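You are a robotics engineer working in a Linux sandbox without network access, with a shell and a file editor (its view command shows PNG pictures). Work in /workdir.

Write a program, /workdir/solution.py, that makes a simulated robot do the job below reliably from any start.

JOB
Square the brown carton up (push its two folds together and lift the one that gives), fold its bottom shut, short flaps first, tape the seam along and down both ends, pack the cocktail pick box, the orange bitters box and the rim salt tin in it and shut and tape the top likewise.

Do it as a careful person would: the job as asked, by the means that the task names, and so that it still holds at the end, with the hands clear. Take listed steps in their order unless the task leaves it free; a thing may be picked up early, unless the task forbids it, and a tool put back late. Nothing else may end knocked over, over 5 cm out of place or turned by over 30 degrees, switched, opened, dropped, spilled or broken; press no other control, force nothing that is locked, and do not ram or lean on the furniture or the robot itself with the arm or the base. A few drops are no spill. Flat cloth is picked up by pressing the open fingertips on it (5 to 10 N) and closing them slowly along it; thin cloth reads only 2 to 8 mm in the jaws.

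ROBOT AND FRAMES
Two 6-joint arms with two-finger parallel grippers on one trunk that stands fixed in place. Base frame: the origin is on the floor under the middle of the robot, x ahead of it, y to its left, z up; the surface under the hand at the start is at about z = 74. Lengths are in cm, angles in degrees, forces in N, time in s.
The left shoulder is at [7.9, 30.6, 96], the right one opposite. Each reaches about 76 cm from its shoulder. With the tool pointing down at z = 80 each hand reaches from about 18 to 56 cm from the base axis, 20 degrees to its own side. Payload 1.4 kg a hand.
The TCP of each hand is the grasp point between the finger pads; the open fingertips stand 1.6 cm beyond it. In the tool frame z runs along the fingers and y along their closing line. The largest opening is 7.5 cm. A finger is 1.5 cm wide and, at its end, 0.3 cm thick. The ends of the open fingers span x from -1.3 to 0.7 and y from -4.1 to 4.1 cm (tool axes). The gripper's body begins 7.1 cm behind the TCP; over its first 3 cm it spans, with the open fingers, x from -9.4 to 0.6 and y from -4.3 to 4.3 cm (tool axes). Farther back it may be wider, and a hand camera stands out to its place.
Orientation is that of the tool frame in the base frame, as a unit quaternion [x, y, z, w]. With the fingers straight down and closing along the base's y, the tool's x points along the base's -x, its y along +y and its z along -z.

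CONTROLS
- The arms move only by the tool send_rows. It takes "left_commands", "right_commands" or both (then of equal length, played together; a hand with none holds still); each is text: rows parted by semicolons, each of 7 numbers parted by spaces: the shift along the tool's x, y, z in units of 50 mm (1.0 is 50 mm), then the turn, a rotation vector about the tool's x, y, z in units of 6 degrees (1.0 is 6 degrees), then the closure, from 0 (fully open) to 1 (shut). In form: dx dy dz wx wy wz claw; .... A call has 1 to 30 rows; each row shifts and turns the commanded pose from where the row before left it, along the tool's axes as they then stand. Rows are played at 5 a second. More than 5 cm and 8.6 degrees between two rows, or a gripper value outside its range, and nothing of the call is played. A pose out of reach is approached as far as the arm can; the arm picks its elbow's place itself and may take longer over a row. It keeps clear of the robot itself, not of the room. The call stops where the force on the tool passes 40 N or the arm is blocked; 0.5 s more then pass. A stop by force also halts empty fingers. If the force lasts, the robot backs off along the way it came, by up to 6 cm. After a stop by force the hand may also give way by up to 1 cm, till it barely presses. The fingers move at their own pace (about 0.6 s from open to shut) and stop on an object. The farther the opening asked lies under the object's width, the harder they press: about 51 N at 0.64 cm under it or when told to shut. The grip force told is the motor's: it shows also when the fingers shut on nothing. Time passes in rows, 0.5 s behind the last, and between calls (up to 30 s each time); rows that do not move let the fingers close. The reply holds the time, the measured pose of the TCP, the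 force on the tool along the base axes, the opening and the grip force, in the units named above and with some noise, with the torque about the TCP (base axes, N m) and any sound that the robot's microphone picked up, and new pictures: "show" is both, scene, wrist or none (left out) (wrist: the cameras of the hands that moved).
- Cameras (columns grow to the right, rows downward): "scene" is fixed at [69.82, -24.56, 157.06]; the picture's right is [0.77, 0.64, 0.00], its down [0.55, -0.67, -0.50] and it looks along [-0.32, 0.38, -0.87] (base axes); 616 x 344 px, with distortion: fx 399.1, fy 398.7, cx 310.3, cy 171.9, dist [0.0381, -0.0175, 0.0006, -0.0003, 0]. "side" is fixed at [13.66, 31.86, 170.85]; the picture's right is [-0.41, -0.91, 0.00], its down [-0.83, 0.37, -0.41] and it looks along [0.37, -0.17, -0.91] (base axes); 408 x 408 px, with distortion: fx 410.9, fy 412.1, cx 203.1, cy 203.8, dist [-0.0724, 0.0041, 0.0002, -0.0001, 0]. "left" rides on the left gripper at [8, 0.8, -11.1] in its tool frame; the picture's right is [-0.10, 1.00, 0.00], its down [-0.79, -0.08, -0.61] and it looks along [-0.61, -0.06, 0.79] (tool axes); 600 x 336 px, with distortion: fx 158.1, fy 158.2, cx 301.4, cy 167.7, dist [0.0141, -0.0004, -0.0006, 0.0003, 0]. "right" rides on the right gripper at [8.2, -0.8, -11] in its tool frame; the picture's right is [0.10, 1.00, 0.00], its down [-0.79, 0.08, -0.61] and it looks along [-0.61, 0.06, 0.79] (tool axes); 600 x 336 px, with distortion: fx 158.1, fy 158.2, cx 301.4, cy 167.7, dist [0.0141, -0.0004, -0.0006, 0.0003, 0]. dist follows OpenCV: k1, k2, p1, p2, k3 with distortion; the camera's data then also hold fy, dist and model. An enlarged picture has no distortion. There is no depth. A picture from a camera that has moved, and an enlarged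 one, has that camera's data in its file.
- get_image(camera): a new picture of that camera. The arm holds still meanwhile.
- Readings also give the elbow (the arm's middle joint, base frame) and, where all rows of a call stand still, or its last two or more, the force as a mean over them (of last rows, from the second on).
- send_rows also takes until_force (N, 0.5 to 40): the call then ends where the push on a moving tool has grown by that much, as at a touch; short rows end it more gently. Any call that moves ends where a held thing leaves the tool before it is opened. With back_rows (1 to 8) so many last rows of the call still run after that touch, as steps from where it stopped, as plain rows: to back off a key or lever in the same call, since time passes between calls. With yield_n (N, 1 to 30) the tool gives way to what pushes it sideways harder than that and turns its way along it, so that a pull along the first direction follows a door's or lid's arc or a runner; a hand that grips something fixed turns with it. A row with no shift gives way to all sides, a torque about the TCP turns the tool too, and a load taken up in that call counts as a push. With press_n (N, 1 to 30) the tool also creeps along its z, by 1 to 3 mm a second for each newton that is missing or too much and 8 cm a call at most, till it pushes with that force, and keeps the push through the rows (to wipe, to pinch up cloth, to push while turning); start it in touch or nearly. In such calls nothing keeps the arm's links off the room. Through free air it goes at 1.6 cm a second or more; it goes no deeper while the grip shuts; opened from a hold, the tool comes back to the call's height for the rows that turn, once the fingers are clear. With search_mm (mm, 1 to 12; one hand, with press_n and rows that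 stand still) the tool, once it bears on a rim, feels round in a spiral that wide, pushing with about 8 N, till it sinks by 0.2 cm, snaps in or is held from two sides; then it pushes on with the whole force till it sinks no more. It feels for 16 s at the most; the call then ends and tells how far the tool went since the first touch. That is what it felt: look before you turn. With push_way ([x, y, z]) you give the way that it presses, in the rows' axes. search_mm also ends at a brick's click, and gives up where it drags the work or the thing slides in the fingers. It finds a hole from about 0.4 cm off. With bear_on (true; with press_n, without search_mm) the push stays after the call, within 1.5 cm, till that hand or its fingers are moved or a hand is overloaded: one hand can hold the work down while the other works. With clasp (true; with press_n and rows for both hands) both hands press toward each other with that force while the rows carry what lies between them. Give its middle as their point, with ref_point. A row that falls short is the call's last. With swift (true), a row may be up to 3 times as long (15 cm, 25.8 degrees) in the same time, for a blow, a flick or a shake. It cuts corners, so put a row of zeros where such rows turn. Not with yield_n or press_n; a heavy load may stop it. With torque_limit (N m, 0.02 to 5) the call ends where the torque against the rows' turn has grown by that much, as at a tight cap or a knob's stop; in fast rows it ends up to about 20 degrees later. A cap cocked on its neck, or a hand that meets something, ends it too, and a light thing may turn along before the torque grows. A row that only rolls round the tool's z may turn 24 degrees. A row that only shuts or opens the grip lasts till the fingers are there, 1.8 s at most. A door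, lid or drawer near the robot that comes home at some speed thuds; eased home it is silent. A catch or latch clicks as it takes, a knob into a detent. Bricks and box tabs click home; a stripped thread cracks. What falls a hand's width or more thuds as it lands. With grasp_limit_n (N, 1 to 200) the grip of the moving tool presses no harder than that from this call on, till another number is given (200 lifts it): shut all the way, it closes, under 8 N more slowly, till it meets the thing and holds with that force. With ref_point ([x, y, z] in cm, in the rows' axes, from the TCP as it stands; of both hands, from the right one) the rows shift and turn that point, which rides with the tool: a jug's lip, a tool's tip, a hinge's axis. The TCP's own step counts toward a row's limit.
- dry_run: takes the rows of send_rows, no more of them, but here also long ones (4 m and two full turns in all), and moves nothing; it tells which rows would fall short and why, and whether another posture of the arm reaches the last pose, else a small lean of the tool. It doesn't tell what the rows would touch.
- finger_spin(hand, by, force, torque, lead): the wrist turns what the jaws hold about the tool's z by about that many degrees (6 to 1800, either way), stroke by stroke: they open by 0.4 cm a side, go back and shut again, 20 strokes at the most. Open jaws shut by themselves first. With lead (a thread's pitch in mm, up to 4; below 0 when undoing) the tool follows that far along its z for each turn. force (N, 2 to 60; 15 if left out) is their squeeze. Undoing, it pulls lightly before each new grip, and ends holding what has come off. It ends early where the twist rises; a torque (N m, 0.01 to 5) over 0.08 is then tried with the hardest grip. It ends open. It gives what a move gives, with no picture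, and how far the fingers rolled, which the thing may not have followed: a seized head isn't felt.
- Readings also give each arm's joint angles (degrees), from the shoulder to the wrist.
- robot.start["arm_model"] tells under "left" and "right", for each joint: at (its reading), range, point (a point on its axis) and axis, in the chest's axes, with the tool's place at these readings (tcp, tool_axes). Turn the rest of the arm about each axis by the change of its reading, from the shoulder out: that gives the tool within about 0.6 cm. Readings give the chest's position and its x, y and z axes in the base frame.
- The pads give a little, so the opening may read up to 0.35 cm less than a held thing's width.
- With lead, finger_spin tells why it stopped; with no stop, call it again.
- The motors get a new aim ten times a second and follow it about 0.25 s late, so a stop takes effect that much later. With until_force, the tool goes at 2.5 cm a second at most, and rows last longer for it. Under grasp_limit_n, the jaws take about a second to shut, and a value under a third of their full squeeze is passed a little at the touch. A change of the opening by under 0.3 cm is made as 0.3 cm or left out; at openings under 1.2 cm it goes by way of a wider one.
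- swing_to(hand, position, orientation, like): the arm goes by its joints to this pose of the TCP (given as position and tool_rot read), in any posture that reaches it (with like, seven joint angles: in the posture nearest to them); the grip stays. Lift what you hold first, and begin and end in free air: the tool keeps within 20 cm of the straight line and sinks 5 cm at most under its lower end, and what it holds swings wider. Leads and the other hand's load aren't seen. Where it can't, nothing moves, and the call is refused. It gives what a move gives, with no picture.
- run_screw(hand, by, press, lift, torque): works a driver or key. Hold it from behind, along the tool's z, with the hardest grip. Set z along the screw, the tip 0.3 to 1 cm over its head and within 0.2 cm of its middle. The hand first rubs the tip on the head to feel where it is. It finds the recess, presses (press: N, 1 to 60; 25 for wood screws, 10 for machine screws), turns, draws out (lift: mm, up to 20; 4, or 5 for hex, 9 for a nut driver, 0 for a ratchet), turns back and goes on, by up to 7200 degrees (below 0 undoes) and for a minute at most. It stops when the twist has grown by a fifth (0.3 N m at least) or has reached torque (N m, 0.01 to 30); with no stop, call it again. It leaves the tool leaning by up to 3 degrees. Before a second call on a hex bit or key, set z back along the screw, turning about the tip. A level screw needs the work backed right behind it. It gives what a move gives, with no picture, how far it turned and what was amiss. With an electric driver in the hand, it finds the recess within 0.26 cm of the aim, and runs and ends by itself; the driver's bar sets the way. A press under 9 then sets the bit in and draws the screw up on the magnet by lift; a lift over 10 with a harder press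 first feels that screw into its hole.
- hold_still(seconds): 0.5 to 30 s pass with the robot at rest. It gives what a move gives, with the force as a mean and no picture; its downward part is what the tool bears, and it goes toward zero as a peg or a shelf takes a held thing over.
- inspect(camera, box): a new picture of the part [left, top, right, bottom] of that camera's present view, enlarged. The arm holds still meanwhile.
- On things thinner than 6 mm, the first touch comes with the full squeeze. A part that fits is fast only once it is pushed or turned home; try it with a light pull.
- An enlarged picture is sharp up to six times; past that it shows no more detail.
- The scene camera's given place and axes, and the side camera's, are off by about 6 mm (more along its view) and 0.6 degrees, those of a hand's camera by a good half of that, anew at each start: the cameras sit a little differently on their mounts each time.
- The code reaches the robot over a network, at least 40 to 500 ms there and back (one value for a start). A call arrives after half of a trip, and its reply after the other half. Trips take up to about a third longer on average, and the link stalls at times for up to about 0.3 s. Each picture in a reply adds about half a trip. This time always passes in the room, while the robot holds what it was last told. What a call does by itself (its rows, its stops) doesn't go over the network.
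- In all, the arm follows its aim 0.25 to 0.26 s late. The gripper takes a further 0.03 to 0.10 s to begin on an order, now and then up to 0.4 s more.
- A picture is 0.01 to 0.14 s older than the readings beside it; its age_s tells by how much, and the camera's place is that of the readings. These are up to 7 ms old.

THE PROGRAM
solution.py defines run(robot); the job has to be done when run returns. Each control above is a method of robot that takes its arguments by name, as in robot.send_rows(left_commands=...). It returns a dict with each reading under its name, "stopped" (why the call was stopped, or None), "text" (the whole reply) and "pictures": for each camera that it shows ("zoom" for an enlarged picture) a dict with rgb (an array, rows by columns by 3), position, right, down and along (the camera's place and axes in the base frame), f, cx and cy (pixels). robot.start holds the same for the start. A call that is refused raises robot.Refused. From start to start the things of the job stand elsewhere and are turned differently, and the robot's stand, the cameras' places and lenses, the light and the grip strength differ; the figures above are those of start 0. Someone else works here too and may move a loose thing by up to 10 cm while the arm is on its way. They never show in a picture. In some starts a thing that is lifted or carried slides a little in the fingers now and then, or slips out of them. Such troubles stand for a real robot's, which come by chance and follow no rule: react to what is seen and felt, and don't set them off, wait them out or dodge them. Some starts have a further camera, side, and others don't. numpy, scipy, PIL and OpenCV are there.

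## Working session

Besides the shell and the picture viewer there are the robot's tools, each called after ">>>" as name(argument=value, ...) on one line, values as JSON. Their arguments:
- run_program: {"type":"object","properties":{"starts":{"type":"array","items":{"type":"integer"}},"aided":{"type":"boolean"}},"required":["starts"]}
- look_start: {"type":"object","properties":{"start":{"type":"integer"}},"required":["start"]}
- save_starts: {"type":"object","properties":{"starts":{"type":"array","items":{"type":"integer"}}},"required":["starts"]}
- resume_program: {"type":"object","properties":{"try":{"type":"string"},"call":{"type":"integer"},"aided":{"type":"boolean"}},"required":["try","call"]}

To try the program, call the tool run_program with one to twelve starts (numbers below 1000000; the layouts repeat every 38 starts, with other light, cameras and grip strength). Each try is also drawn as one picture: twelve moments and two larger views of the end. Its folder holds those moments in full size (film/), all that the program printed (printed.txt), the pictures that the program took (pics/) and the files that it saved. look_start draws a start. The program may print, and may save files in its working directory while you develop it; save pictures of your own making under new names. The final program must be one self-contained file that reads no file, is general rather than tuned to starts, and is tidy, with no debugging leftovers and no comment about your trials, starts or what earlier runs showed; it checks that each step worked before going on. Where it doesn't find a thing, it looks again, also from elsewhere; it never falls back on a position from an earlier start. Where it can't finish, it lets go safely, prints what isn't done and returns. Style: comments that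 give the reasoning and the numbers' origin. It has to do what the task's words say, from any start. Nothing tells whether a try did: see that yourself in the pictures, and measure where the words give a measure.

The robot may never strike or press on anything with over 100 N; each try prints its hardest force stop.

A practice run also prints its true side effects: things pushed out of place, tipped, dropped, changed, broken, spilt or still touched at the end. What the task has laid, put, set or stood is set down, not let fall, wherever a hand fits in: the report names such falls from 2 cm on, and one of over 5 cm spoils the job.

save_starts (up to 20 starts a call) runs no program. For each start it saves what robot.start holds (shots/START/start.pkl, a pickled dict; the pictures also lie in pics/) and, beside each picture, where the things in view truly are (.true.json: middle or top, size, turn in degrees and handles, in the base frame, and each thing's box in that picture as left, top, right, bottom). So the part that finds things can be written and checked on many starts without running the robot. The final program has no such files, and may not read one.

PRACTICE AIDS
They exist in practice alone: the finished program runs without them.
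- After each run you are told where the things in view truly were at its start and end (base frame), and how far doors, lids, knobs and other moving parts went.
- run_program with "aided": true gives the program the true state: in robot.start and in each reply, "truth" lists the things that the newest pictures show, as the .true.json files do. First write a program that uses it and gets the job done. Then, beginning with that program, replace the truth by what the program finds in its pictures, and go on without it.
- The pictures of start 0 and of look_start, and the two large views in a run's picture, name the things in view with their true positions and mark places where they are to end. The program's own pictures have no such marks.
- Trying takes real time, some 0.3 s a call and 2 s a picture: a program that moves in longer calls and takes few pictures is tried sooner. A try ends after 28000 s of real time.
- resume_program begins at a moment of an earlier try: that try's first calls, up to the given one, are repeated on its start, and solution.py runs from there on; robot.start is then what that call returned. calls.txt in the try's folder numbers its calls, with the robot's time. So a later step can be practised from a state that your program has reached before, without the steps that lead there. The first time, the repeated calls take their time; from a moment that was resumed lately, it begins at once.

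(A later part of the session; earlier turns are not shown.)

>>> run_program(starts=[54,55,66,41,69,57,72,75,70,60,62,63], aided=true)

```text
start 54: the program ran to its end; ended at 1551 s after 749 calls; force stops 0; side effects: none; picture: runs/079_start54/film.png
truly, at the start (base frame, cm): brown carton middle [31.0, 29.6, 74.2], turned -60.0 degrees; cocktail pick box middle [8.4, 53.8, 76.0], turned -136.0 degrees; brown carton inside top [27.1, 27.4, 81.8], turned -60.0 degrees; orange bitters box middle [14.6, 47.3, 76.9], turned -136.0 degrees; rim salt tin middle [2.0, 60.5, 76.8], turned -136.0 degrees; gift board middle [8.1, 54.2, 74.4], turned -136.0 degrees; brown carton left wall middle [29.5, 32.2, 74.8], turned to 2.0 degrees (shut 90.0, open 0.0); brown carton left bottom flap middle [22.1, 28.0, 74.8], turned to 0.0 degrees (shut 90.0, open 0.0); brown carton left top flap middle [36.9, 36.4, 74.8], turned to 0.0 degrees (shut 90.0, open 0.0); brown carton front bottom flap middle [23.3, 25.2, 74.2], turned to 0.0 degrees (shut 90.0, open 0.0); brown carton front top flap middle [38.7, 34.0, 74.2], turned to 0.0 degrees (shut 90.0, open 0.0)
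truly, at the end (base frame, cm): brown carton middle [37.6, 7.7, 79.2], turned 175.0 degrees; brown carton right top flap middle [31.0, 16.0, 83.9], turned to 90.0 degrees (shut 90.0, open 0.0); brown carton back top flap middle [37.8, 19.2, 84.3], turned to 90.3 degrees (shut 90.0, open 0.0); brown carton front top flap middle [37.9, 11.5, 84.3], turned to 90.2 degrees (shut 90.0, open 0.0); brown carton right wall middle [27.2, 16.2, 79.2], turned to 87.4 degrees (shut 90.0, open 0.0); brown carton back wall middle [38.1, 23.0, 79.2], turned to 92.6 degrees (shut 90.0, open 0.0); brown carton left top flap middle [44.7, 14.6, 83.9], turned to 90.1 degrees (shut 90.0, open 0.0); brown carton left wall middle [48.5, 14.5, 79.2], turned to 87.4 degrees (shut 90.0, open 0.0)
truly, parts that move: brown carton left wall turns from 90 (shut) to 0 (open) degrees: 2 at the start, 2 to 135 on the way, 87.4 at the end; brown carton left bottom flap turns from 90 (shut) to 0 (open) degrees: 0 at the start, 0 to 149.7 on the way, 89.7 at the end; brown carton left top flap turns from 90 (shut) to 0 (open) degrees: 0 at the start, 0 to 142.3 on the way, 90.1 at the end; brown carton front bottom flap turns from 90 (shut) to 0 (open) degrees: 0 at the start, -0.4 to 90.4 on the way, 90 at the end; brown carton front top flap turns from 90 (shut) to 0 (open) degrees: 0 at the start, -2.3 to 90.4 on the way, 90.2 at the end; brown carton back wall turns from 90 (shut) to 0 (open) degrees: 178 at the start, 45 to 178 on the way, 92.6 at the end; brown carton back bottom flap turns from 90 (shut) to 0 (open) degrees: 0 at the start, 0 to 90.4 on the way, 90 at the end; brown carton right wall turns from 90 (shut) to 0 (open) degrees: 2 at the start, 2 to 135 on the way, 87.4 at the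 end

start 55: the program ran to its end; ended at 1733 s after 824 calls; force stops 0; side effects: none; picture: runs/079_start55/film.png
truly, at the start (base frame, cm): brown carton middle [27.7, 2.5, 74.2], turned -70.0 degrees; cocktail pick box middle [42.8, 29.4, 76.0], turned 69.0 degrees; brown carton inside top [23.5, 0.9, 81.8], turned -70.0 degrees; orange bitters box middle [34.4, 32.6, 76.9], turned 69.0 degrees; rim salt tin middle [51.5, 26.1, 76.8], turned 69.0 degrees; brown carton left wall middle [26.6, 5.3, 74.8], turned to 2.0 degrees (shut 90.0, open 0.0); brown carton left bottom flap middle [18.6, 2.3, 74.8], turned to 0.0 degrees (shut 90.0, open 0.0); brown carton front bottom flap middle [19.3, -0.6, 74.2], turned to 0.0 degrees (shut 90.0, open 0.0); brown carton left top flap middle [34.6, 8.3, 74.8], turned to 0.0 degrees (shut 90.0, open 0.0); brown carton front top flap middle [36.0, 5.6, 74.2], turned to 0.0 degrees (shut 90.0, open 0.0); brown carton back wall middle [32.9, -11.6, 75.1], turned to 178.0 degrees (shut 90.0, open 0.0); brown carton back bottom flap middle [24.6, -14.7, 75.1], turned to 0.0 degrees (shut 90.0, open 0.0); brown carton back top flap middle [41.2, -8.5, 75.1], turned to 0.0 degrees (shut 90.0, open 0.0); gift board middle [43.3, 29.2, 74.4], turned 69.0 degrees; carton leaflet middle [62.8, -10.0, 87.3], turned -108.0 degrees
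truly, at the end (base frame, cm): brown carton middle [42.8, -6.4, 79.2], turned -72.0 degrees; brown carton back top flap middle [32.0, -10.5, 84.3], turned to 90.3 degrees (shut 90.0, open 0.0); brown carton right top flap middle [37.6, -15.6, 83.9], turned to 90.0 degrees (shut 90.0, open 0.0); brown carton back wall middle [28.4, -11.7, 79.2], turned to 92.5 degrees (shut 90.0, open 0.0); brown carton front top flap middle [39.2, -7.6, 84.3], turned to 90.3 degrees (shut 90.0, open 0.0); brown carton left top flap middle [33.7, -2.5, 83.9], turned to 90.0 degrees (shut 90.0, open 0.0); brown carton right wall middle [38.9, -19.2, 79.2], turned to 87.5 degrees (shut 90.0, open 0.0); brown carton left wall middle [32.3, 1.1, 79.2], turned to 87.5 degrees (shut 90.0, open 0.0); red tape gun middle [33.4, -42.6, 77.8], turned 1.0 degrees; gift board middle [43.2, 29.2, 74.4], turned 69.0 degrees; tape gun board middle [34.2, -43.3, 74.4], turned -89.0 degrees; carton leaflet middle [62.8, -10.0, 87.3], turned -108.0 degrees
truly, parts that move: brown carton left wall turns from 90 (shut) to 0 (open) degrees: 2 at the start, 2 to 135 on the way, 87.5 at the end; brown carton left bottom flap turns from 90 (shut) to 0 (open) degrees: 0 at the start, 0 to 153.3 on the way, 89.7 at the end; brown carton front bottom flap turns from 90 (shut) to 0 (open) degrees: 0 at the start, -0.9 to 90.4 on the way, 90 at the end; brown carton left top flap turns from 90 (shut) to 0 (open) degrees: 0 at the start, 0 to 117.4 on the way, 90 at the end; brown carton front top flap turns from 90 (shut) to 0 (open) degrees: 0 at the start, -0.7 to 90.5 on the way, 90.3 at the end; brown carton back wall turns from 90 (shut) to 0 (open) degrees: 178 at the start, 45 to 178 on the way, 92.5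 at the end; brown carton back bottom flap turns from 90 (shut) to 0 (open) degrees: 0 at the start, 0 to 90.4 on the way, 90 at the end; brown carton back top flap turns from 90 (shut) to 0 (open) degrees: 0 at the start, -3.9 to 90.3 on the way, 90.3 at the end

start 66: the program ran to its end; ended at 2275 s after 1013 calls; force stops 0; side effects: tape gun is still touched; picture: runs/079_start66/film.png
truly, at the start (base frame, cm): cocktail pick box middle [59.5, -10.3, 76.0], turned 17.0 degrees; brown carton inside top [36.2, -23.5, 81.8], turned -144.0 degrees; orange bitters box middle [56.8, -1.7, 76.9], turned 17.0 degrees; rim salt tin middle [62.2, -19.2, 76.8], turned 17.0 degrees; brown carton back bottom flap middle [21.4, -28.6, 75.1], turned to 0.0 degrees (shut 90.0, open 0.0); brown carton back wall middle [26.6, -35.9, 75.1], turned to 178.0 degrees (shut 90.0, open 0.0); brown carton right bottom flap middle [19.2, -30.7, 74.4], turned to -0.0 degrees (shut 90.0, open 0.0); brown carton front bottom flap middle [33.6, -19.9, 74.2], turned to 0.0 degrees (shut 90.0, open 0.0); brown carton left bottom flap middle [36.3, -18.5, 74.8], turned to 0.0 degrees (shut 90.0, open 0.0); brown carton left wall middle [41.2, -25.4, 74.8], turned to 2.0 degrees (shut 90.0, open 0.0); brown carton back top flap middle [31.8, -43.1, 75.1], turned to 0.0 degrees (shut 90.0, open 0.0); brown carton right top flap middle [29.1, -44.5, 74.4], turned to -0.0 degrees (shut 90.0, open 0.0); brown carton front top flap middle [44.0, -34.4, 74.2], turned to 0.0 degrees (shut 90.0, open 0.0); brown carton left top flap middle [46.2, -32.3, 74.8], turned to 0.0 degrees (shut 90.0, open 0.0); red tape gun middle [18.5, -56.7, 77.8], turned -37.0 degrees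; tape gun board middle [18.7, -57.3, 74.4], turned -127.0 degrees
truly, at the end (base frame, cm): brown carton middle [35.3, -26.1, 79.2], turned 66.0 degrees; red tape gun middle [34.0, -31.4, 99.0], turned -180.0 degrees; brown carton front top flap middle [38.8, -27.6, 84.3], turned to 90.2 degrees (shut 90.0, open 0.0); brown carton left top flap middle [39.6, -35.7, 83.9], turned to 90.0 degrees (shut 90.0, open 0.0); brown carton back top flap middle [45.7, -31.2, 84.3], turned to 90.3 degrees (shut 90.0, open 0.0); brown carton right top flap middle [44.9, -23.0, 83.9], turned to 90.0 degrees (shut 90.0, open 0.0); brown carton left wall middle [38.0, -39.2, 79.2], turned to 92.0 degrees (shut 90.0, open 0.0); brown carton back wall middle [49.2, -32.7, 79.2], turned to 88.0 degrees (shut 90.0, open 0.0); brown carton right wall middle [46.6, -19.6, 79.2], turned to 92.0 degrees (shut 90.0, open 0.0); gift board middle [59.6, -10.7, 74.4], turned 17.0 degrees; tape gun board middle [18.7, -57.2, 74.4], turned -127.0 degrees
truly, parts that move: brown carton back bottom flap turns from 90 (shut) to 0 (open) degrees: 0 at the start, -8.7 to 90.5 on the way, 89.9 at the end; brown carton back wall turns from 90 (shut) to 0 (open) degrees: 178 at the start, 45 to 178 on the way, 88 at the end; brown carton right bottom flap turns from 90 (shut) to 0 (open) degrees: -0 at the start, -0 to 154.6 on the way, 89.7 at the end; brown carton front bottom flap turns from 90 (shut) to 0 (open) degrees: 0 at the start, -0.1 to 90.4 on the way, 90 at the end; brown carton left bottom flap turns from 90 (shut) to 0 (open) degrees: 0 at the start, 0 to 152.7 on the way, 89.7 at the end; brown carton left wall turns from 90 (shut) to 0 (open) degrees: 2 at the start, 2 to 135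 on the way, 92 at the end; brown carton back top flap turns from 90 (shut) to 0 (open) degrees: 0 at the start, 0 to 90.3 on the way, 90.3 at the end; brown carton right top flap turns from 90 (shut) to 0 (open) degrees: -0 at the start, -0 to 121.9 on the way, 90 at the end

start 41: the program ran to its end; ended at 1717 s after 939 calls; force stops 5, the hardest at 57 N; side effects: none; picture: runs/079_start41/film.png
truly, at the start (base frame, cm): cocktail pick box middle [58.7, -1.2, 76.0], turned -112.0 degrees; brown carton inside top [32.2, -12.7, 81.8], turned -139.0 degrees; orange bitters box middle [67.0, -4.6, 76.9], turned -112.0 degrees; rim salt tin middle [50.0, 2.2, 76.8], turned -112.0 degrees; brown carton left bottom flap middle [31.8, -7.7, 74.8], turned to 0.0 degrees (shut 90.0, open 0.0); brown carton front bottom flap middle [29.3, -9.4, 74.2], turned to 0.0 degrees (shut 90.0, open 0.0); brown carton back wall middle [23.8, -25.9, 75.1], turned to 178.0 degrees (shut 90.0, open 0.0); brown carton back top flap middle [29.6, -32.6, 75.1], turned to 0.0 degrees (shut 90.0, open 0.0); brown carton front top flap middle [40.9, -22.8, 74.2], turned to 0.0 degrees (shut 90.0, open 0.0); brown carton left wall middle [37.4, -14.1, 74.8], turned to 2.0 degrees (shut 90.0, open 0.0); brown carton left top flap middle [42.9, -20.5, 74.8], turned to 0.0 degrees (shut 90.0, open 0.0); brown carton back bottom flap middle [18.0, -19.2, 75.1], turned to 0.0 degrees (shut 90.0, open 0.0); gift board middle [58.2, -1.1, 74.4], turned -112.0 degrees; carton leaflet middle [56.0, -53.5, 87.3], turned -131.0 degrees; red tape gun middle [8.6, -52.9, 77.8], turned -30.0 degrees; tape gun board middle [8.8, -53.4, 74.4], turned -120.0 degrees
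truly, at the end (base frame, cm): brown carton middle [47.5, -14.4, 79.2], turned -64.0 degrees; brown carton back top flap middle [37.4, -20.1, 84.3], turned to 90.4 degrees (shut 90.0, open 0.0); brown carton left top flap middle [37.8, -11.9, 83.9], turned to 90.1 degrees (shut 90.0, open 0.0); brown carton right top flap middle [43.6, -24.3, 83.9], turned to 90.0 degrees (shut 90.0, open 0.0); brown carton back wall middle [34.0, -21.8, 79.2], turned to 92.5 degrees (shut 90.0, open 0.0); brown carton front top flap middle [44.0, -16.1, 84.3], turned to 90.3 degrees (shut 90.0, open 0.0); brown carton left wall middle [36.0, -8.5, 79.2], turned to 87.5 degrees (shut 90.0, open 0.0); brown carton right wall middle [45.4, -27.7, 79.2], turned to 87.5 degrees (shut 90.0, open 0.0); brown carton back bottom flap middle [37.4, -20.1, 74.2], turned to 90.0 degrees (shut 90.0, open 0.0); red tape gun middle [8.7, -53.1, 77.8], turned -30.0 degrees
truly, parts that move: brown carton left bottom flap turns from 90 (shut) to 0 (open) degrees: 0 at the start, -3 to 151.3 on the way, 89.7 at the end; brown carton front bottom flap turns from 90 (shut) to 0 (open) degrees: 0 at the start, 0 to 90.3 on the way, 90 at the end; brown carton back wall turns from 90 (shut) to 0 (open) degrees: 178 at the start, 45 to 178 on the way, 92.5 at the end; brown carton back top flap turns from 90 (shut) to 0 (open) degrees: 0 at the start, -0.3 to 90.4 on the way, 90.4 at the end; brown carton front top flap turns from 90 (shut) to 0 (open) degrees: 0 at the start, -0.8 to 90.3 on the way, 90.3 at the end; brown carton left wall turns from 90 (shut) to 0 (open) degrees: 2 at the start, 2 to 135 on the way, 87.5 at the end; brown carton left top flap turns from 90 (shut) to 0 (open) degrees: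 0 at the start, -0.2 to 147.7 on the way, 90.1 at the end; brown carton back bottom flap turns from 90 (shut) to 0 (open) degrees: 0 at the start, -7.5 to 90.4 on the way, 90 at the end

start 69: the program ran to its end; ended at 1342 s after 670 calls; force stops 0; side effects: none; picture: runs/079_start69/film.png
truly, at the start (base frame, cm): brown carton middle [34.4, 3.1, 74.2], turned -83.0 degrees; cocktail pick box middle [32.9, 32.6, 76.0], turned 20.0 degrees; brown carton inside top [29.9, 2.6, 81.8], turned -83.0 degrees; orange bitters box middle [29.8, 41.1, 76.9], turned 20.0 degrees; rim salt tin middle [36.1, 23.9, 76.8], turned 20.0 degrees; brown carton left bottom flap middle [25.6, 5.1, 74.8], turned to 0.0 degrees (shut 90.0, open 0.0); brown carton front bottom flap middle [25.6, 2.0, 74.2], turned to 0.0 degrees (shut 90.0, open 0.0); gift board middle [33.1, 32.2, 74.4], turned 20.0 degrees; brown carton left wall middle [34.0, 6.1, 74.8], turned to 2.0 degrees (shut 90.0, open 0.0); brown carton back bottom flap middle [27.4, -12.8, 75.1], turned to 0.0 degrees (shut 90.0, open 0.0); brown carton back wall middle [36.3, -11.7, 75.1], turned to 178.0 degrees (shut 90.0, open 0.0); brown carton left top flap middle [42.4, 7.2, 74.8], turned to 0.0 degrees (shut 90.0, open 0.0); brown carton front top flap middle [43.2, 4.3, 74.2], turned to 0.0 degrees (shut 90.0, open 0.0); brown carton back top flap middle [45.1, -10.6, 75.1], turned to 0.0 degrees (shut 90.0, open 0.0)
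truly, at the end (base frame, cm): brown carton middle [44.7, 6.4, 79.2], turned -33.0 degrees; brown carton left top flap middle [35.1, 3.7, 83.9], turned to 90.0 degrees (shut 90.0, open 0.0); brown carton left wall middle [31.8, 5.6, 79.2], turned to 87.5 degrees (shut 90.0, open 0.0); brown carton back top flap middle [38.9, -3.6, 84.3], turned to 90.2 degrees (shut 90.0, open 0.0); brown carton front top flap middle [42.6, 3.2, 84.3], turned to 90.4 degrees (shut 90.0, open 0.0); brown carton back wall middle [36.9, -6.8, 79.2], turned to 92.5 degrees (shut 90.0, open 0.0); brown carton right top flap middle [46.5, -4.0, 83.9], turned to 90.4 degrees (shut 90.0, open 0.0); gift board middle [33.1, 32.2, 74.4], turned 20.0 degrees; brown carton right wall middle [49.7, -6.0, 79.2], turned to 87.5 degrees (shut 90.0, open 0.0); brown carton right bottom flap middle [46.5, -4.0, 74.5], turned to 89.7 degrees (shut 90.0, open 0.0); red tape gun middle [38.2, -42.3, 77.8], turned 18.0 degrees; tape gun board middle [38.7, -42.3, 74.4], turned -73.0 degrees
truly, parts that move: brown carton left bottom flap turns from 90 (shut) to 0 (open) degrees: 0 at the start, 0 to 154.6 on the way, 89.7 at the end; brown carton front bottom flap turns from 90 (shut) to 0 (open) degrees: 0 at the start, 0 to 90.4 on the way, 90 at the end; brown carton left wall turns from 90 (shut) to 0 (open) degrees: 2 at the start, 2 to 135 on the way, 87.5 at the end; brown carton back bottom flap turns from 90 (shut) to 0 (open) degrees: 0 at the start, 0 to 90.4 on the way, 90 at the end; brown carton back wall turns from 90 (shut) to 0 (open) degrees: 178 at the start, 45 to 178 on the way, 92.5 at the end; brown carton left top flap turns from 90 (shut) to 0 (open) degrees: 0 at the start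, 0 to 123.4 on the way, 90 at the end; brown carton front top flap turns from 90 (shut) to 0 (open) degrees: 0 at the start, 0 to 90.7 on the way, 90.4 at the end; brown carton back top flap turns from 90 (shut) to 0 (open) degrees: 0 at the start, -1.2 to 90.3 on the way, 90.2 at the end

start 57: the program ran to its end; ended at 265 s after 124 calls; force stops 0; side effects: none; picture: runs/079_start57/film.png
truly, at the start (base frame, cm): brown carton middle [45.0, 10.5, 74.2], turned -66.0 degrees; cocktail pick box middle [51.6, 47.6, 76.0], turned -18.0 degrees; brown carton inside top [40.9, 8.7, 81.8], turned -66.0 degrees; orange bitters box middle [54.4, 56.1, 76.9], turned -18.0 degrees; rim salt tin middle [48.7, 38.8, 76.8], turned -18.0 degrees; brown carton left bottom flap middle [36.0, 9.8, 74.8], turned to 0.0 degrees (shut 90.0, open 0.0); brown carton front bottom flap middle [36.9, 6.9, 74.2], turned to 0.0 degrees (shut 90.0, open 0.0); brown carton left wall middle [43.8, 13.3, 74.8], turned to 2.0 degrees (shut 90.0, open 0.0); brown carton back bottom flap middle [43.1, -6.8, 75.1], turned to 0.0 degrees (shut 90.0, open 0.0); brown carton back wall middle [51.2, -3.1, 75.1], turned to 178.0 degrees (shut 90.0, open 0.0); brown carton left top flap middle [51.5, 16.8, 74.8], turned to 0.0 degrees (shut 90.0, open 0.0); brown carton front top flap middle [53.1, 14.2, 74.2], turned to 0.0 degrees (shut 90.0, open 0.0); brown carton back top flap middle [59.3, 0.6, 75.1], turned to 0.0 degrees (shut 90.0, open 0.0); gift board middle [51.4, 47.1, 74.4], turned -18.0 degrees
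truly, at the end (base frame, cm): brown carton middle [48.1, 16.5, 74.2], turned -74.0 degrees; cocktail pick box middle [51.6, 47.6, 76.0], turned -18.0 degrees; brown carton inside top [43.8, 15.3, 81.8], turned -74.0 degrees; orange bitters box middle [54.4, 56.1, 76.9], turned -18.0 degrees; rim salt tin middle [48.7, 38.8, 76.8], turned -18.0 degrees; brown carton left bottom flap middle [39.0, 17.1, 75.4], turned to 0.0 degrees (shut 90.0, open 0.0); brown carton front bottom flap middle [39.5, 14.1, 74.2], turned to 0.2 degrees (shut 90.0, open 0.0); brown carton left wall middle [47.2, 19.4, 75.4], turned to 6.7 degrees (shut 90.0, open 0.0); brown carton back bottom flap middle [43.6, -0.3, 76.3], turned to 0.1 degrees (shut 90.0, open 0.0); brown carton right bottom flap middle [44.8, -3.1, 75.0], turned to -0.1 degrees (shut 90.0, open 0.0); brown carton left top flap middle [55.4, 21.8, 75.5], turned to -0.6 degrees (shut 90.0, open 0.0); brown carton back wall middle [52.1, 2.2, 76.3], turned to 173.3 degrees (shut 90.0, open 0.0); brown carton front top flap middle [56.6, 18.9, 74.2], turned to 0.8 degrees (shut 90.0, open 0.0); red tape gun middle [49.1, -31.0, 77.8], turned 4.0 degrees; tape gun board middle [49.5, -31.3, 74.4], turned -86.0 degrees
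truly, parts that move: brown carton left bottom flap turns from 90 (shut) to 0 (open) degrees: 0 at the start, 0 to 0 on the way, 0 at the end; brown carton front bottom flap turns from 90 (shut) to 0 (open) degrees: 0 at the start, 0 to 0.2 on the way, 0.2 at the end; brown carton left wall turns from 90 (shut) to 0 (open) degrees: 2 at the start, 2 to 65.8 on the way, 6.7 at the end; brown carton back bottom flap turns from 90 (shut) to 0 (open) degrees: 0 at the start, 0 to 0.1 on the way, 0.1 at the end; brown carton back wall turns from 90 (shut) to 0 (open) degrees: 178 at the start, 114.2 to 178 on the way, 173.3 at the end; brown carton left top flap turns from 90 (shut) to 0 (open) degrees: 0 at the start, -0.7 to 0 on the way, -0.6 at the end; brown carton front top flap turns from 90 (shut) to 0 (open) degrees: 0 at the start, 0 to 1.1 on the way, 0.8 at the end; brown carton back top flap turns from 90 (shut) to 0 (open) degrees: 0 at the start, 0 to 0.1 on the way, 0.1 at the end

start 72: the program ran to its end; ended at 1032 s after 499 calls; force stops 0; side effects: none; picture: runs/079_start72/film.png
truly, at the start (base frame, cm): brown carton middle [46.2, 13.0, 74.2], turned -80.0 degrees; cocktail pick box middle [46.3, 47.6, 76.0], turned -76.0 degrees; brown carton inside top [41.8, 12.3, 81.8], turned -80.0 degrees; orange bitters box middle [55.1, 49.7, 76.9], turned -76.0 degrees; rim salt tin middle [37.3, 45.5, 76.8], turned -76.0 degrees; brown carton front bottom flap middle [37.4, 11.5, 74.2], turned to 0.0 degrees (shut 90.0, open 0.0); brown carton back bottom flap middle [40.0, -3.3, 75.1], turned to 0.0 degrees (shut 90.0, open 0.0); brown carton left bottom flap middle [37.3, 14.5, 74.8], turned to 0.0 degrees (shut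 90.0, open 0.0); brown carton back wall middle [48.7, -1.7, 75.1], turned to 178.0 degrees (shut 90.0, open 0.0); brown carton left wall middle [45.6, 16.0, 74.8], turned to 2.0 degrees (shut 90.0, open 0.0); brown carton left top flap middle [54.0, 17.5, 74.8], turned to 0.0 degrees (shut 90.0, open 0.0); brown carton front top flap middle [54.9, 14.6, 74.2], turned to 0.0 degrees (shut 90.0, open 0.0); brown carton back top flap middle [57.5, -0.2, 75.1], turned to 0.0 degrees (shut 90.0, open 0.0); gift board middle [45.9, 47.5, 74.4], turned -76.0 degrees; red tape gun middle [47.6, -24.8, 77.8], turned -11.0 degrees; tape gun board middle [48.0, -25.2, 74.4], turned -101.0 degrees
truly, at the end (base frame, cm): brown carton middle [48.0, 16.2, 79.2], turned -83.0 degrees; cocktail pick box middle [44.3, 12.6, 75.8], turned 97.0 degrees; brown carton inside top [40.4, 15.3, 74.8], turned -83.0 degrees; orange bitters box middle [55.3, 49.7, 76.9], turned -75.0 degrees; rim salt tin middle [37.3, 45.5, 76.8], turned -76.0 degrees; brown carton back top flap middle [32.9, 13.8, 88.1], turned to 0.6 degrees (shut 90.0, open 0.0); brown carton left top flap middle [39.1, 25.6, 87.7], turned to 0.0 degrees (shut 90.0, open 0.0); brown carton back wall middle [32.8, 13.8, 79.2], turned to 92.4 degrees (shut 90.0, open 0.0); brown carton front top flap middle [48.0, 16.2, 88.1], turned to 0.7 degrees (shut 90.0, open 0.0); brown carton right top flap middle [41.7, 4.4, 87.7], turned to -0.0 degrees (shut 90.0, open 0.0); brown carton left wall middle [39.1, 25.6, 79.2], turned to 87.6 degrees (shut 90.0, open 0.0); brown carton back bottom flap middle [36.6, 14.2, 74.2], turned to 90.3 degrees (shut 90.0, open 0.0); brown carton left bottom flap middle [39.7, 21.8, 74.6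], turned to 90.0 degrees (shut 90.0, open 0.0); brown carton right wall middle [41.7, 4.4, 79.2], turned to 87.6 degrees (shut 90.0, open 0.0); brown carton front bottom flap middle [44.2, 15.8, 74.2], turned to 90.2 degrees (shut 90.0, open 0.0); brown carton right bottom flap middle [41.1, 8.2, 74.6], turned to 90.0 degrees (shut 90.0, open 0.0)
truly, parts that move: brown carton front bottom flap turns from 90 (shut) to 0 (open) degrees: 0 at the start, -1.2 to 90.4 on the way, 90.2 at the end; brown carton back bottom flap turns from 90 (shut) to 0 (open) degrees: 0 at the start, 0 to 90.4 on the way, 90.3 at the end; brown carton left bottom flap turns from 90 (shut) to 0 (open) degrees: 0 at the start, 0 to 153.4 on the way, 90 at the end; brown carton back wall turns from 90 (shut) to 0 (open) degrees: 178 at the start, 45 to 178 on the way, 92.4 at the end; brown carton left wall turns from 90 (shut) to 0 (open) degrees: 2 at the start, 2 to 135 on the way, 87.6 at the end; brown carton left top flap turns from 90 (shut) to 0 (open) degrees: 0 at the start, 0 to 0 on the way, 0 at the end; brown carton front top flap turns from 90 (shut) to 0 (open) degrees: 0 at the start, 0 to 4.5 on the way, 0.7 at the end; brown carton back top flap turns from 90 (shut) to 0 (open) degrees: 0 at the start, 0 to 3.4 on the way, 0.6 at the end

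start 75: the program ran to its end; ended at 1103 s after 509 calls; force stops 0; side effects: none; picture: runs/079_start75/film.png
truly, at the start (base frame, cm): brown carton middle [40.3, 11.5, 74.2], turned -85.0 degrees; cocktail pick box middle [54.3, 41.6, 76.0], turned -30.0 degrees; brown carton inside top [35.8, 11.1, 81.8], turned -85.0 degrees; orange bitters box middle [58.8, 49.4, 76.9], turned -30.0 degrees; rim salt tin middle [49.6, 33.6, 76.8], turned -30.0 degrees; brown carton back bottom flap middle [32.7, -4.2, 75.1], turned to 0.0 degrees (shut 90.0, open 0.0); brown carton front bottom flap middle [31.4, 10.7, 74.2], turned to 0.0 degrees (shut 90.0, open 0.0); brown carton left bottom flap middle [31.5, 13.8, 74.8], turned to 0.0 degrees (shut 90.0, open 0.0); brown carton back wall middle [41.5, -3.5, 75.1], turned to 178.0 degrees (shut 90.0, open 0.0); brown carton left wall middle [40.0, 14.5, 74.8], turned to 2.0 degrees (shut 90.0, open 0.0); brown carton back top flap middle [50.4, -2.7, 75.1], turned to 0.0 degrees (shut 90.0, open 0.0); brown carton front top flap middle [49.1, 12.2, 74.2], turned to 0.0 degrees (shut 90.0, open 0.0); brown carton left top flap middle [48.5, 15.2, 74.8], turned to 0.0 degrees (shut 90.0, open 0.0); gift board middle [54.0, 41.2, 74.4], turned -30.0 degrees; red tape gun middle [43.5, -30.8, 77.8], turned -15.0 degrees; tape gun board middle [43.8, -31.2, 74.4], turned -105.0 degrees
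truly, at the end (base frame, cm): brown carton middle [45.4, 9.2, 79.2], turned -120.0 degrees; cocktail pick box middle [39.8, 8.5, 75.8], turned 61.0 degrees; brown carton inside top [38.7, 13.0, 74.8], turned -120.0 degrees; orange bitters box middle [59.1, 49.7, 76.9], turned -31.0 degrees; rim salt tin middle [49.6, 33.6, 76.8], turned -30.0 degrees; brown carton back top flap middle [31.8, 16.2, 88.1], turned to 1.3 degrees (shut 90.0, open 0.0); brown carton left top flap middle [43.9, 22.0, 87.7], turned to -0.0 degrees (shut 90.0, open 0.0); brown carton right top flap middle [33.3, 3.4, 87.7], turned to 0.0 degrees (shut 90.0, open 0.0); brown carton back wall middle [31.7, 16.3, 79.2], turned to 92.4 degrees (shut 90.0, open 0.0); brown carton front top flap middle [45.4, 9.2, 88.1], turned to -0.2 degrees (shut 90.0, open 0.0); brown carton left wall middle [43.9, 22.0, 79.2], turned to 87.6 degrees (shut 90.0, open 0.0); brown carton right wall middle [33.3, 3.4, 79.2], turned to 87.6 degrees (shut 90.0, open 0.0); brown carton back bottom flap middle [35.1, 14.4, 74.2], turned to 90.2 degrees (shut 90.0, open 0.0); brown carton left bottom flap middle [42.1, 18.6, 74.6], turned to 90.0 degrees (shut 90.0, open 0.0); brown carton right bottom flap middle [35.0, 6.8, 74.6], turned to 90.0 degrees (shut 90.0, open 0.0); brown carton front bottom flap middle [42.1, 11.1, 74.2], turned to 90.3 degrees (shut 90.0, open 0.0)
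truly, parts that move: brown carton back bottom flap turns from 90 (shut) to 0 (open) degrees: 0 at the start, 0 to 90.4 on the way, 90.2 at the end; brown carton front bottom flap turns from 90 (shut) to 0 (open) degrees: 0 at the start, 0 to 90.4 on the way, 90.3 at the end; brown carton left bottom flap turns from 90 (shut) to 0 (open) degrees: 0 at the start, 0 to 153.3 on the way, 90 at the end; brown carton back wall turns from 90 (shut) to 0 (open) degrees: 178 at the start, 45 to 178 on the way, 92.4 at the end; brown carton left wall turns from 90 (shut) to 0 (open) degrees: 2 at the start, 2 to 135 on the way, 87.6 at the end; brown carton back top flap turns from 90 (shut) to 0 (open) degrees: 0 at the start, -0.4 to 6.2 on the way, 1.3 at the end; brown carton front top flap turns from 90 (shut) to 0 (open) degrees: 0 at the start, -1 to 5.7 on the way, -0.2 at the end; brown carton left top flap turns from 90 (shut) to 0 (open) degrees: 0 at the start, 0 to 0 on the way, -0 at the end

start 70: the program ran to its end; ended at 1665 s after 745 calls; force stops 0; side effects: none; picture: runs/079_start70/film.png
truly, at the start (base frame, cm): brown carton middle [36.8, -3.7, 74.2], turned -87.0 degrees; cocktail pick box middle [39.1, 22.5, 76.0], turned -72.0 degrees; brown carton inside top [32.3, -3.9, 81.8], turned -87.0 degrees; orange bitters box middle [47.7, 25.3, 76.9], turned -72.0 degrees; rim salt tin middle [30.3, 19.6, 76.8], turned -72.0 degrees; red tape gun middle [37.0, -38.6, 77.8], turned -3.0 degrees; brown carton right bottom flap middle [29.1, -22.0, 74.4], turned to -0.0 degrees (shut 90.0, open 0.0); brown carton back bottom flap middle [28.6, -19.0, 75.1], turned to 0.0 degrees (shut 90.0, open 0.0); brown carton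 right wall middle [37.6, -21.7, 74.4], turned to 2.0 degrees (shut 90.0, open 0.0); gift board middle [38.7, 22.3, 74.4], turned -72.0 degrees; tape gun board middle [37.4, -39.0, 74.4], turned -93.0 degrees; brown carton back wall middle [37.5, -18.6, 75.1], turned to 178.0 degrees (shut 90.0, open 0.0); brown carton right top flap middle [46.1, -21.2, 74.4], turned to -0.0 degrees (shut 90.0, open 0.0); brown carton left bottom flap middle [28.2, -1.0, 74.8], turned to 0.0 degrees (shut 90.0, open 0.0); brown carton back top flap middle [46.4, -18.2, 75.1], turned to 0.0 degrees (shut 90.0, open 0.0); brown carton left wall middle [36.6, -0.6, 74.8], turned to 2.0 degrees (shut 90.0, open 0.0)
truly, at the end (base frame, cm): brown carton middle [45.9, 3.2, 79.2], turned -39.0 degrees; brown carton left top flap middle [36.1, 1.5, 83.9], turned to 90.0 degrees (shut 90.0, open 0.0); brown carton left wall middle [33.0, 3.8, 79.2], turned to 87.5 degrees (shut 90.0, open 0.0); brown carton front top flap middle [43.5, 0.3, 84.3], turned to 90.3 degrees (shut 90.0, open 0.0); brown carton back top flap middle [39.1, -6.1, 84.3], turned to 90.2 degrees (shut 90.0, open 0.0); brown carton back wall middle [36.7, -9.1, 79.2], turned to 92.5 degrees (shut 90.0, open 0.0); brown carton right top flap middle [46.5, -7.4, 83.9], turned to 90.4 degrees (shut 90.0, open 0.0); gift board middle [38.7, 22.3, 74.4], turned -72.0 degrees; brown carton right wall middle [49.6, -9.7, 79.2], turned to 87.5 degrees (shut 90.0, open 0.0); red tape gun middle [37.5, -38.7, 77.8], turned -2.0 degrees; tape gun board middle [37.4, -38.9, 74.4], turned -93.0 degrees
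truly, parts that move: brown carton right bottom flap turns from 90 (shut) to 0 (open) degrees: -0 at the start, -0.2 to 151.6 on the way, 89.7 at the end; brown carton back bottom flap turns from 90 (shut) to 0 (open) degrees: 0 at the start, 0 to 90.4 on the way, 90 at the end; brown carton right wall turns from 90 (shut) to 0 (open) degrees: 2 at the start, 2 to 135 on the way, 87.5 at the end; brown carton back wall turns from 90 (shut) to 0 (open) degrees: 178 at the start, 45 to 178 on the way, 92.5 at the end; brown carton right top flap turns from 90 (shut) to 0 (open) degrees: -0 at the start, -0.2 to 150.3 on the way, 90.4 at the end; brown carton left bottom flap turns from 90 (shut) to 0 (open) degrees: 0 at the start, 0 to 154.6 on the way, 89.7 at the end; brown carton back top flap turns from 90 (shut) to 0 (open) degrees: 0 at the start, -3.4 to 90.3 on the way, 90.2 at the end; brown carton left wall turns from 90 (shut) to 0 (open) degrees: 2 at the start, 2 to 135 on the way, 87.5 at the end

start 60: the program ran to its end; ended at 2270 s after 953 calls; force stops 0; side effects: none; picture: runs/079_start60/film.png
truly, at the start (base frame, cm): cocktail pick box middle [64.4, 38.4, 76.0], turned 140.0 degrees; brown carton inside top [43.9, 10.0, 81.8], turned -99.0 degrees; orange bitters box middle [58.6, 31.5, 76.9], turned 140.0 degrees; rim salt tin middle [70.4, 45.4, 76.8], turned 140.0 degrees; brown carton back bottom flap middle [37.3, -4.2, 75.1], turned to 0.0 degrees (shut 90.0, open 0.0); brown carton right bottom flap middle [37.3, -7.2, 74.4], turned to -0.0 degrees (shut 90.0, open 0.0); brown carton left bottom flap middle [40.4, 13.6, 74.8], turned to 0.0 degrees (shut 90.0, open 0.0); brown carton front bottom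 flap middle [39.6, 10.7, 74.2], turned to 0.0 degrees (shut 90.0, open 0.0); brown carton back wall middle [46.1, -5.5, 75.1], turned to 178.0 degrees (shut 90.0, open 0.0); brown carton right wall middle [45.6, -8.5, 74.4], turned to 2.0 degrees (shut 90.0, open 0.0); brown carton left wall middle [48.8, 12.3, 74.8], turned to 2.0 degrees (shut 90.0, open 0.0); brown carton back top flap middle [54.9, -6.8, 75.1], turned to 0.0 degrees (shut 90.0, open 0.0); brown carton right top flap middle [54.0, -9.7, 74.4], turned to -0.0 degrees (shut 90.0, open 0.0); brown carton left top flap middle [57.2, 11.0, 74.8], turned to 0.0 degrees (shut 90.0, open 0.0); gift board middle [64.7, 38.8, 74.4], turned 140.0 degrees; brown carton front top flap middle [57.1, 8.0, 74.2], turned to 0.0 degrees (shut 90.0, open 0.0)
truly, at the end (base frame, cm): brown carton middle [55.7, 6.7, 79.2], turned -70.0 degrees; brown carton left top flap middle [46.4, 10.4, 83.9], turned to 90.0 degrees (shut 90.0, open 0.0); brown carton left wall middle [45.0, 13.9, 79.2], turned to 87.7 degrees (shut 90.0, open 0.0); brown carton back top flap middle [45.1, 2.3, 84.3], turned to 90.3 degrees (shut 90.0, open 0.0); brown carton back wall middle [41.5, 1.0, 79.2], turned to 92.3 degrees (shut 90.0, open 0.0); brown carton front top flap middle [52.1, 5.4, 84.3], turned to 90.2 degrees (shut 90.0, open 0.0); brown carton right top flap middle [50.8, -2.7, 83.9], turned to 90.0 degrees (shut 90.0, open 0.0); brown carton right wall middle [52.2, -6.2, 79.2], turned to 87.7 degrees (shut 90.0, open 0.0); red tape gun middle [53.1, -31.3, 77.8], turned 5.0 degrees; tape gun board middle [53.4, -31.8, 74.4], turned -85.0 degrees
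truly, parts that move: brown carton back bottom flap turns from 90 (shut) to 0 (open) degrees: 0 at the start, -0.2 to 90.4 on the way, 90 at the end; brown carton right bottom flap turns from 90 (shut) to 0 (open) degrees: -0 at the start, -0 to 152 on the way, 89.7 at the end; brown carton left bottom flap turns from 90 (shut) to 0 (open) degrees: 0 at the start, 0 to 152.2 on the way, 89.7 at the end; brown carton front bottom flap turns from 90 (shut) to 0 (open) degrees: 0 at the start, 0 to 90.4 on the way, 90 at the end; brown carton back wall turns from 90 (shut) to 0 (open) degrees: 178 at the start, 45 to 178 on the way, 92.3 at the end; brown carton right wall turns from 90 (shut) to 0 (open) degrees: 2 at the start, 2 to 135 on the way, 87.7 at the end; brown carton left wall turns from 90 (shut) to 0 (open) degrees: 2 at the start, 2 to 135 on the way, 87.7 at the end; brown carton back top flap turns from 90 (shut) to 0 (open) degrees: 0 at the start, -0.5 to 90.3 on the way, 90.3 at the end

start 62: the program ran to its end; ended at 1116 s after 578 calls; force stops 0; side effects: none; picture: runs/079_start62/film.png
truly, at the start (base frame, cm): brown carton middle [41.7, 10.4, 74.2], turned -72.0 degrees; cocktail pick box middle [54.0, 43.2, 76.0], turned -89.0 degrees; brown carton inside top [37.5, 9.0, 81.8], turned -72.0 degrees; orange bitters box middle [63.0, 43.3, 76.9], turned -89.0 degrees; rim salt tin middle [44.7, 43.1, 76.8], turned -89.0 degrees; brown carton front bottom flap middle [33.3, 7.7, 74.2], turned to 0.0 degrees (shut 90.0, open 0.0); brown carton back bottom flap middle [37.8, -6.6, 75.1], turned to 0.0 degrees (shut 90.0, open 0.0); brown carton left bottom flap middle [32.7, 10.7, 74.8], turned to 0.0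 degrees (shut 90.0, open 0.0); brown carton right bottom flap middle [39.1, -9.4, 74.4], turned to -0.0 degrees (shut 90.0, open 0.0); brown carton back wall middle [46.3, -3.9, 75.1], turned to 178.0 degrees (shut 90.0, open 0.0); brown carton left wall middle [40.8, 13.2, 74.8], turned to 2.0 degrees (shut 90.0, open 0.0); brown carton right wall middle [47.2, -6.8, 74.4], turned to 2.0 degrees (shut 90.0, open 0.0); brown carton left top flap middle [48.9, 15.8, 74.8], turned to 0.0 degrees (shut 90.0, open 0.0); brown carton front top flap middle [50.2, 13.1, 74.2], turned to 0.0 degrees (shut 90.0, open 0.0); brown carton back top flap middle [54.8, -1.2, 75.1], turned to 0.0 degrees (shut 90.0, open 0.0); gift board middle [53.5, 43.2, 74.4], turned -89.0 degrees
truly, at the end (base frame, cm): brown carton middle [58.2, 16.6, 79.2], turned -78.0 degrees; cocktail pick box middle [54.9, 12.4, 75.8], turned 102.0 degrees; brown carton inside top [50.7, 15.0, 74.8], turned -78.0 degrees; orange bitters box middle [61.3, 43.3, 76.9], turned -90.0 degrees; rim salt tin middle [44.7, 43.1, 76.8], turned -89.0 degrees; brown carton back top flap middle [43.3, 12.9, 88.1], turned to 0.6 degrees (shut 90.0, open 0.0); brown carton left top flap middle [48.5, 25.2, 87.7], turned to 0.2 degrees (shut 90.0, open 0.0); brown carton back wall middle [43.3, 12.9, 79.2], turned to 92.3 degrees (shut 90.0, open 0.0); brown carton left wall middle [48.5, 25.2, 79.2], turned to 87.7 degrees (shut 90.0, open 0.0); brown carton front top flap middle [58.1, 16.6, 88.1], turned to 1.4 degrees (shut 90.0, open 0.0); brown carton right top flap middle [53.0, 4.3, 87.7], turned to 0.8 degrees (shut 90.0, open 0.0); brown carton left bottom flap middle [49.4, 21.5, 74.6], turned to 89.8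 degrees (shut 90.0, open 0.0); brown carton back bottom flap middle [47.0, 13.6, 74.2], turned to 90.1 degrees (shut 90.0, open 0.0); brown carton right wall middle [53.0, 4.3, 79.2], turned to 87.7 degrees (shut 90.0, open 0.0); brown carton front bottom flap middle [54.4, 15.8, 74.2], turned to 90.0 degrees (shut 90.0, open 0.0); brown carton right bottom flap middle [52.0, 8.0, 74.6], turned to 89.8 degrees (shut 90.0, open 0.0)
truly, parts that move: brown carton front bottom flap turns from 90 (shut) to 0 (open) degrees: 0 at the start, 0 to 90.3 on the way, 90 at the end; brown carton back bottom flap turns from 90 (shut) to 0 (open) degrees: 0 at the start, 0 to 90.3 on the way, 90.1 at the end; brown carton left bottom flap turns from 90 (shut) to 0 (open) degrees: 0 at the start, 0 to 148.5 on the way, 89.8 at the end; brown carton right bottom flap turns from 90 (shut) to 0 (open) degrees: -0 at the start, -0 to 148.9 on the way, 89.8 at the end; brown carton back wall turns from 90 (shut) to 0 (open) degrees: 178 at the start, 45 to 178 on the way, 92.3 at the end; brown carton left wall turns from 90 (shut) to 0 (open) degrees: 2 at the start, 2 to 135 on the way, 87.7 at the end; brown carton right wall turns from 90 (shut) to 0 (open) degrees: 2 at the start, 2 to 135 on the way, 87.7 at the end; brown carton left top flap turns from 90 (shut) to 0 (open) degrees: 0 at the start, 0 to 3.2 on the way, 0.2 at the end

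start 63: the program ran to its end; ended at 1942 s after 837 calls; force stops 0; side effects: none; picture: runs/079_start63/film.png
truly, at the start (base frame, cm): brown carton middle [41.5, 9.4, 74.2], turned -56.0 degrees; cocktail pick box middle [57.3, 36.7, 76.0], turned 117.0 degrees; brown carton inside top [37.8, 6.9, 81.8], turned -56.0 degrees; orange bitters box middle [49.3, 32.5, 76.9], turned 117.0 degrees; rim salt tin middle [65.5, 41.0, 76.8], turned 117.0 degrees; brown carton left bottom flap middle [32.8, 7.1, 74.8], turned to 0.0 degrees (shut 90.0, open 0.0); brown carton front bottom flap middle [34.2, 4.4, 74.2], turned to 0.0 degrees (shut 90.0, open 0.0); brown carton left wall middle [39.8, 11.9, 74.8], turned to 2.0 degrees (shut 90.0, open 0.0); brown carton left top flap middle [46.9, 16.6, 74.8], turned to 0.0 degrees (shut 90.0, open 0.0); brown carton back bottom flap middle [42.6, -8.0, 75.1], turned to 0.0 degrees (shut 90.0, open 0.0); gift board middle [57.7, 36.9, 74.4], turned 117.0 degrees; brown carton front top flap middle [48.9, 14.3, 74.2], turned to 0.0 degrees (shut 90.0, open 0.0); brown carton back wall middle [49.9, -3.0, 75.1], turned to 178.0 degrees (shut 90.0, open 0.0); brown carton back top flap middle [57.3, 1.9, 75.1], turned to 0.0 degrees (shut 90.0, open 0.0)
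truly, at the end (base frame, cm): brown carton middle [43.9, 2.3, 79.2], turned -22.0 degrees; brown carton inside top [46.8, 9.4, 83.7], turned -22.0 degrees; brown carton left bottom flap middle [40.6, 11.7, 83.9], turned to 90.0 degrees (shut 90.0, open 0.0); brown carton left wall middle [37.1, 13.3, 79.2], turned to 87.6 degrees (shut 90.0, open 0.0); brown carton back bottom flap middle [48.8, 12.8, 84.3], turned to 90.3 degrees (shut 90.0, open 0.0); brown carton front bottom flap middle [45.3, 5.8, 84.3], turned to 90.2 degrees (shut 90.0, open 0.0); brown carton back wall middle [50.2, 16.3, 79.2], turned to 92.4 degrees (shut 90.0, open 0.0); brown carton right bottom flap middle [53.5, 6.9, 83.9], turned to 90.0 degrees (shut 90.0, open 0.0); brown carton right wall middle [57.0, 5.4, 79.2], turned to 87.6 degrees (shut 90.0, open 0.0); red tape gun middle [47.2, -31.3, 77.8], turned -1.0 degrees; tape gun board middle [47.8, -31.7, 74.4], turned -90.0 degrees
truly, parts that move: brown carton left bottom flap turns from 90 (shut) to 0 (open) degrees: 0 at the start, 0 to 127 on the way, 90 at the end; brown carton front bottom flap turns from 90 (shut) to 0 (open) degrees: 0 at the start, -0.5 to 90.5 on the way, 90.2 at the end; brown carton left wall turns from 90 (shut) to 0 (open) degrees: 2 at the start, 2 to 135 on the way, 87.6 at the end; brown carton left top flap turns from 90 (shut) to 0 (open) degrees: 0 at the start, 0 to 154.6 on the way, 89.7 at the end; brown carton back bottom flap turns from 90 (shut) to 0 (open) degrees: 0 at the start, 0 to 90.3 on the way, 90.3 at the end; brown carton front top flap turns from 90 (shut) to 0 (open) degrees: 0 at the start, -5.2 to 90.5 on the way, 90 at the end; brown carton back wall turns from 90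 (shut) to 0 (open) degrees: 178 at the start, 45 to 178 on the way, 92.4 at the end; brown carton back top flap turns from 90 (shut) to 0 (open) degrees: 0 at the start, 0 to 90.4 on the way, 90 at the end
```

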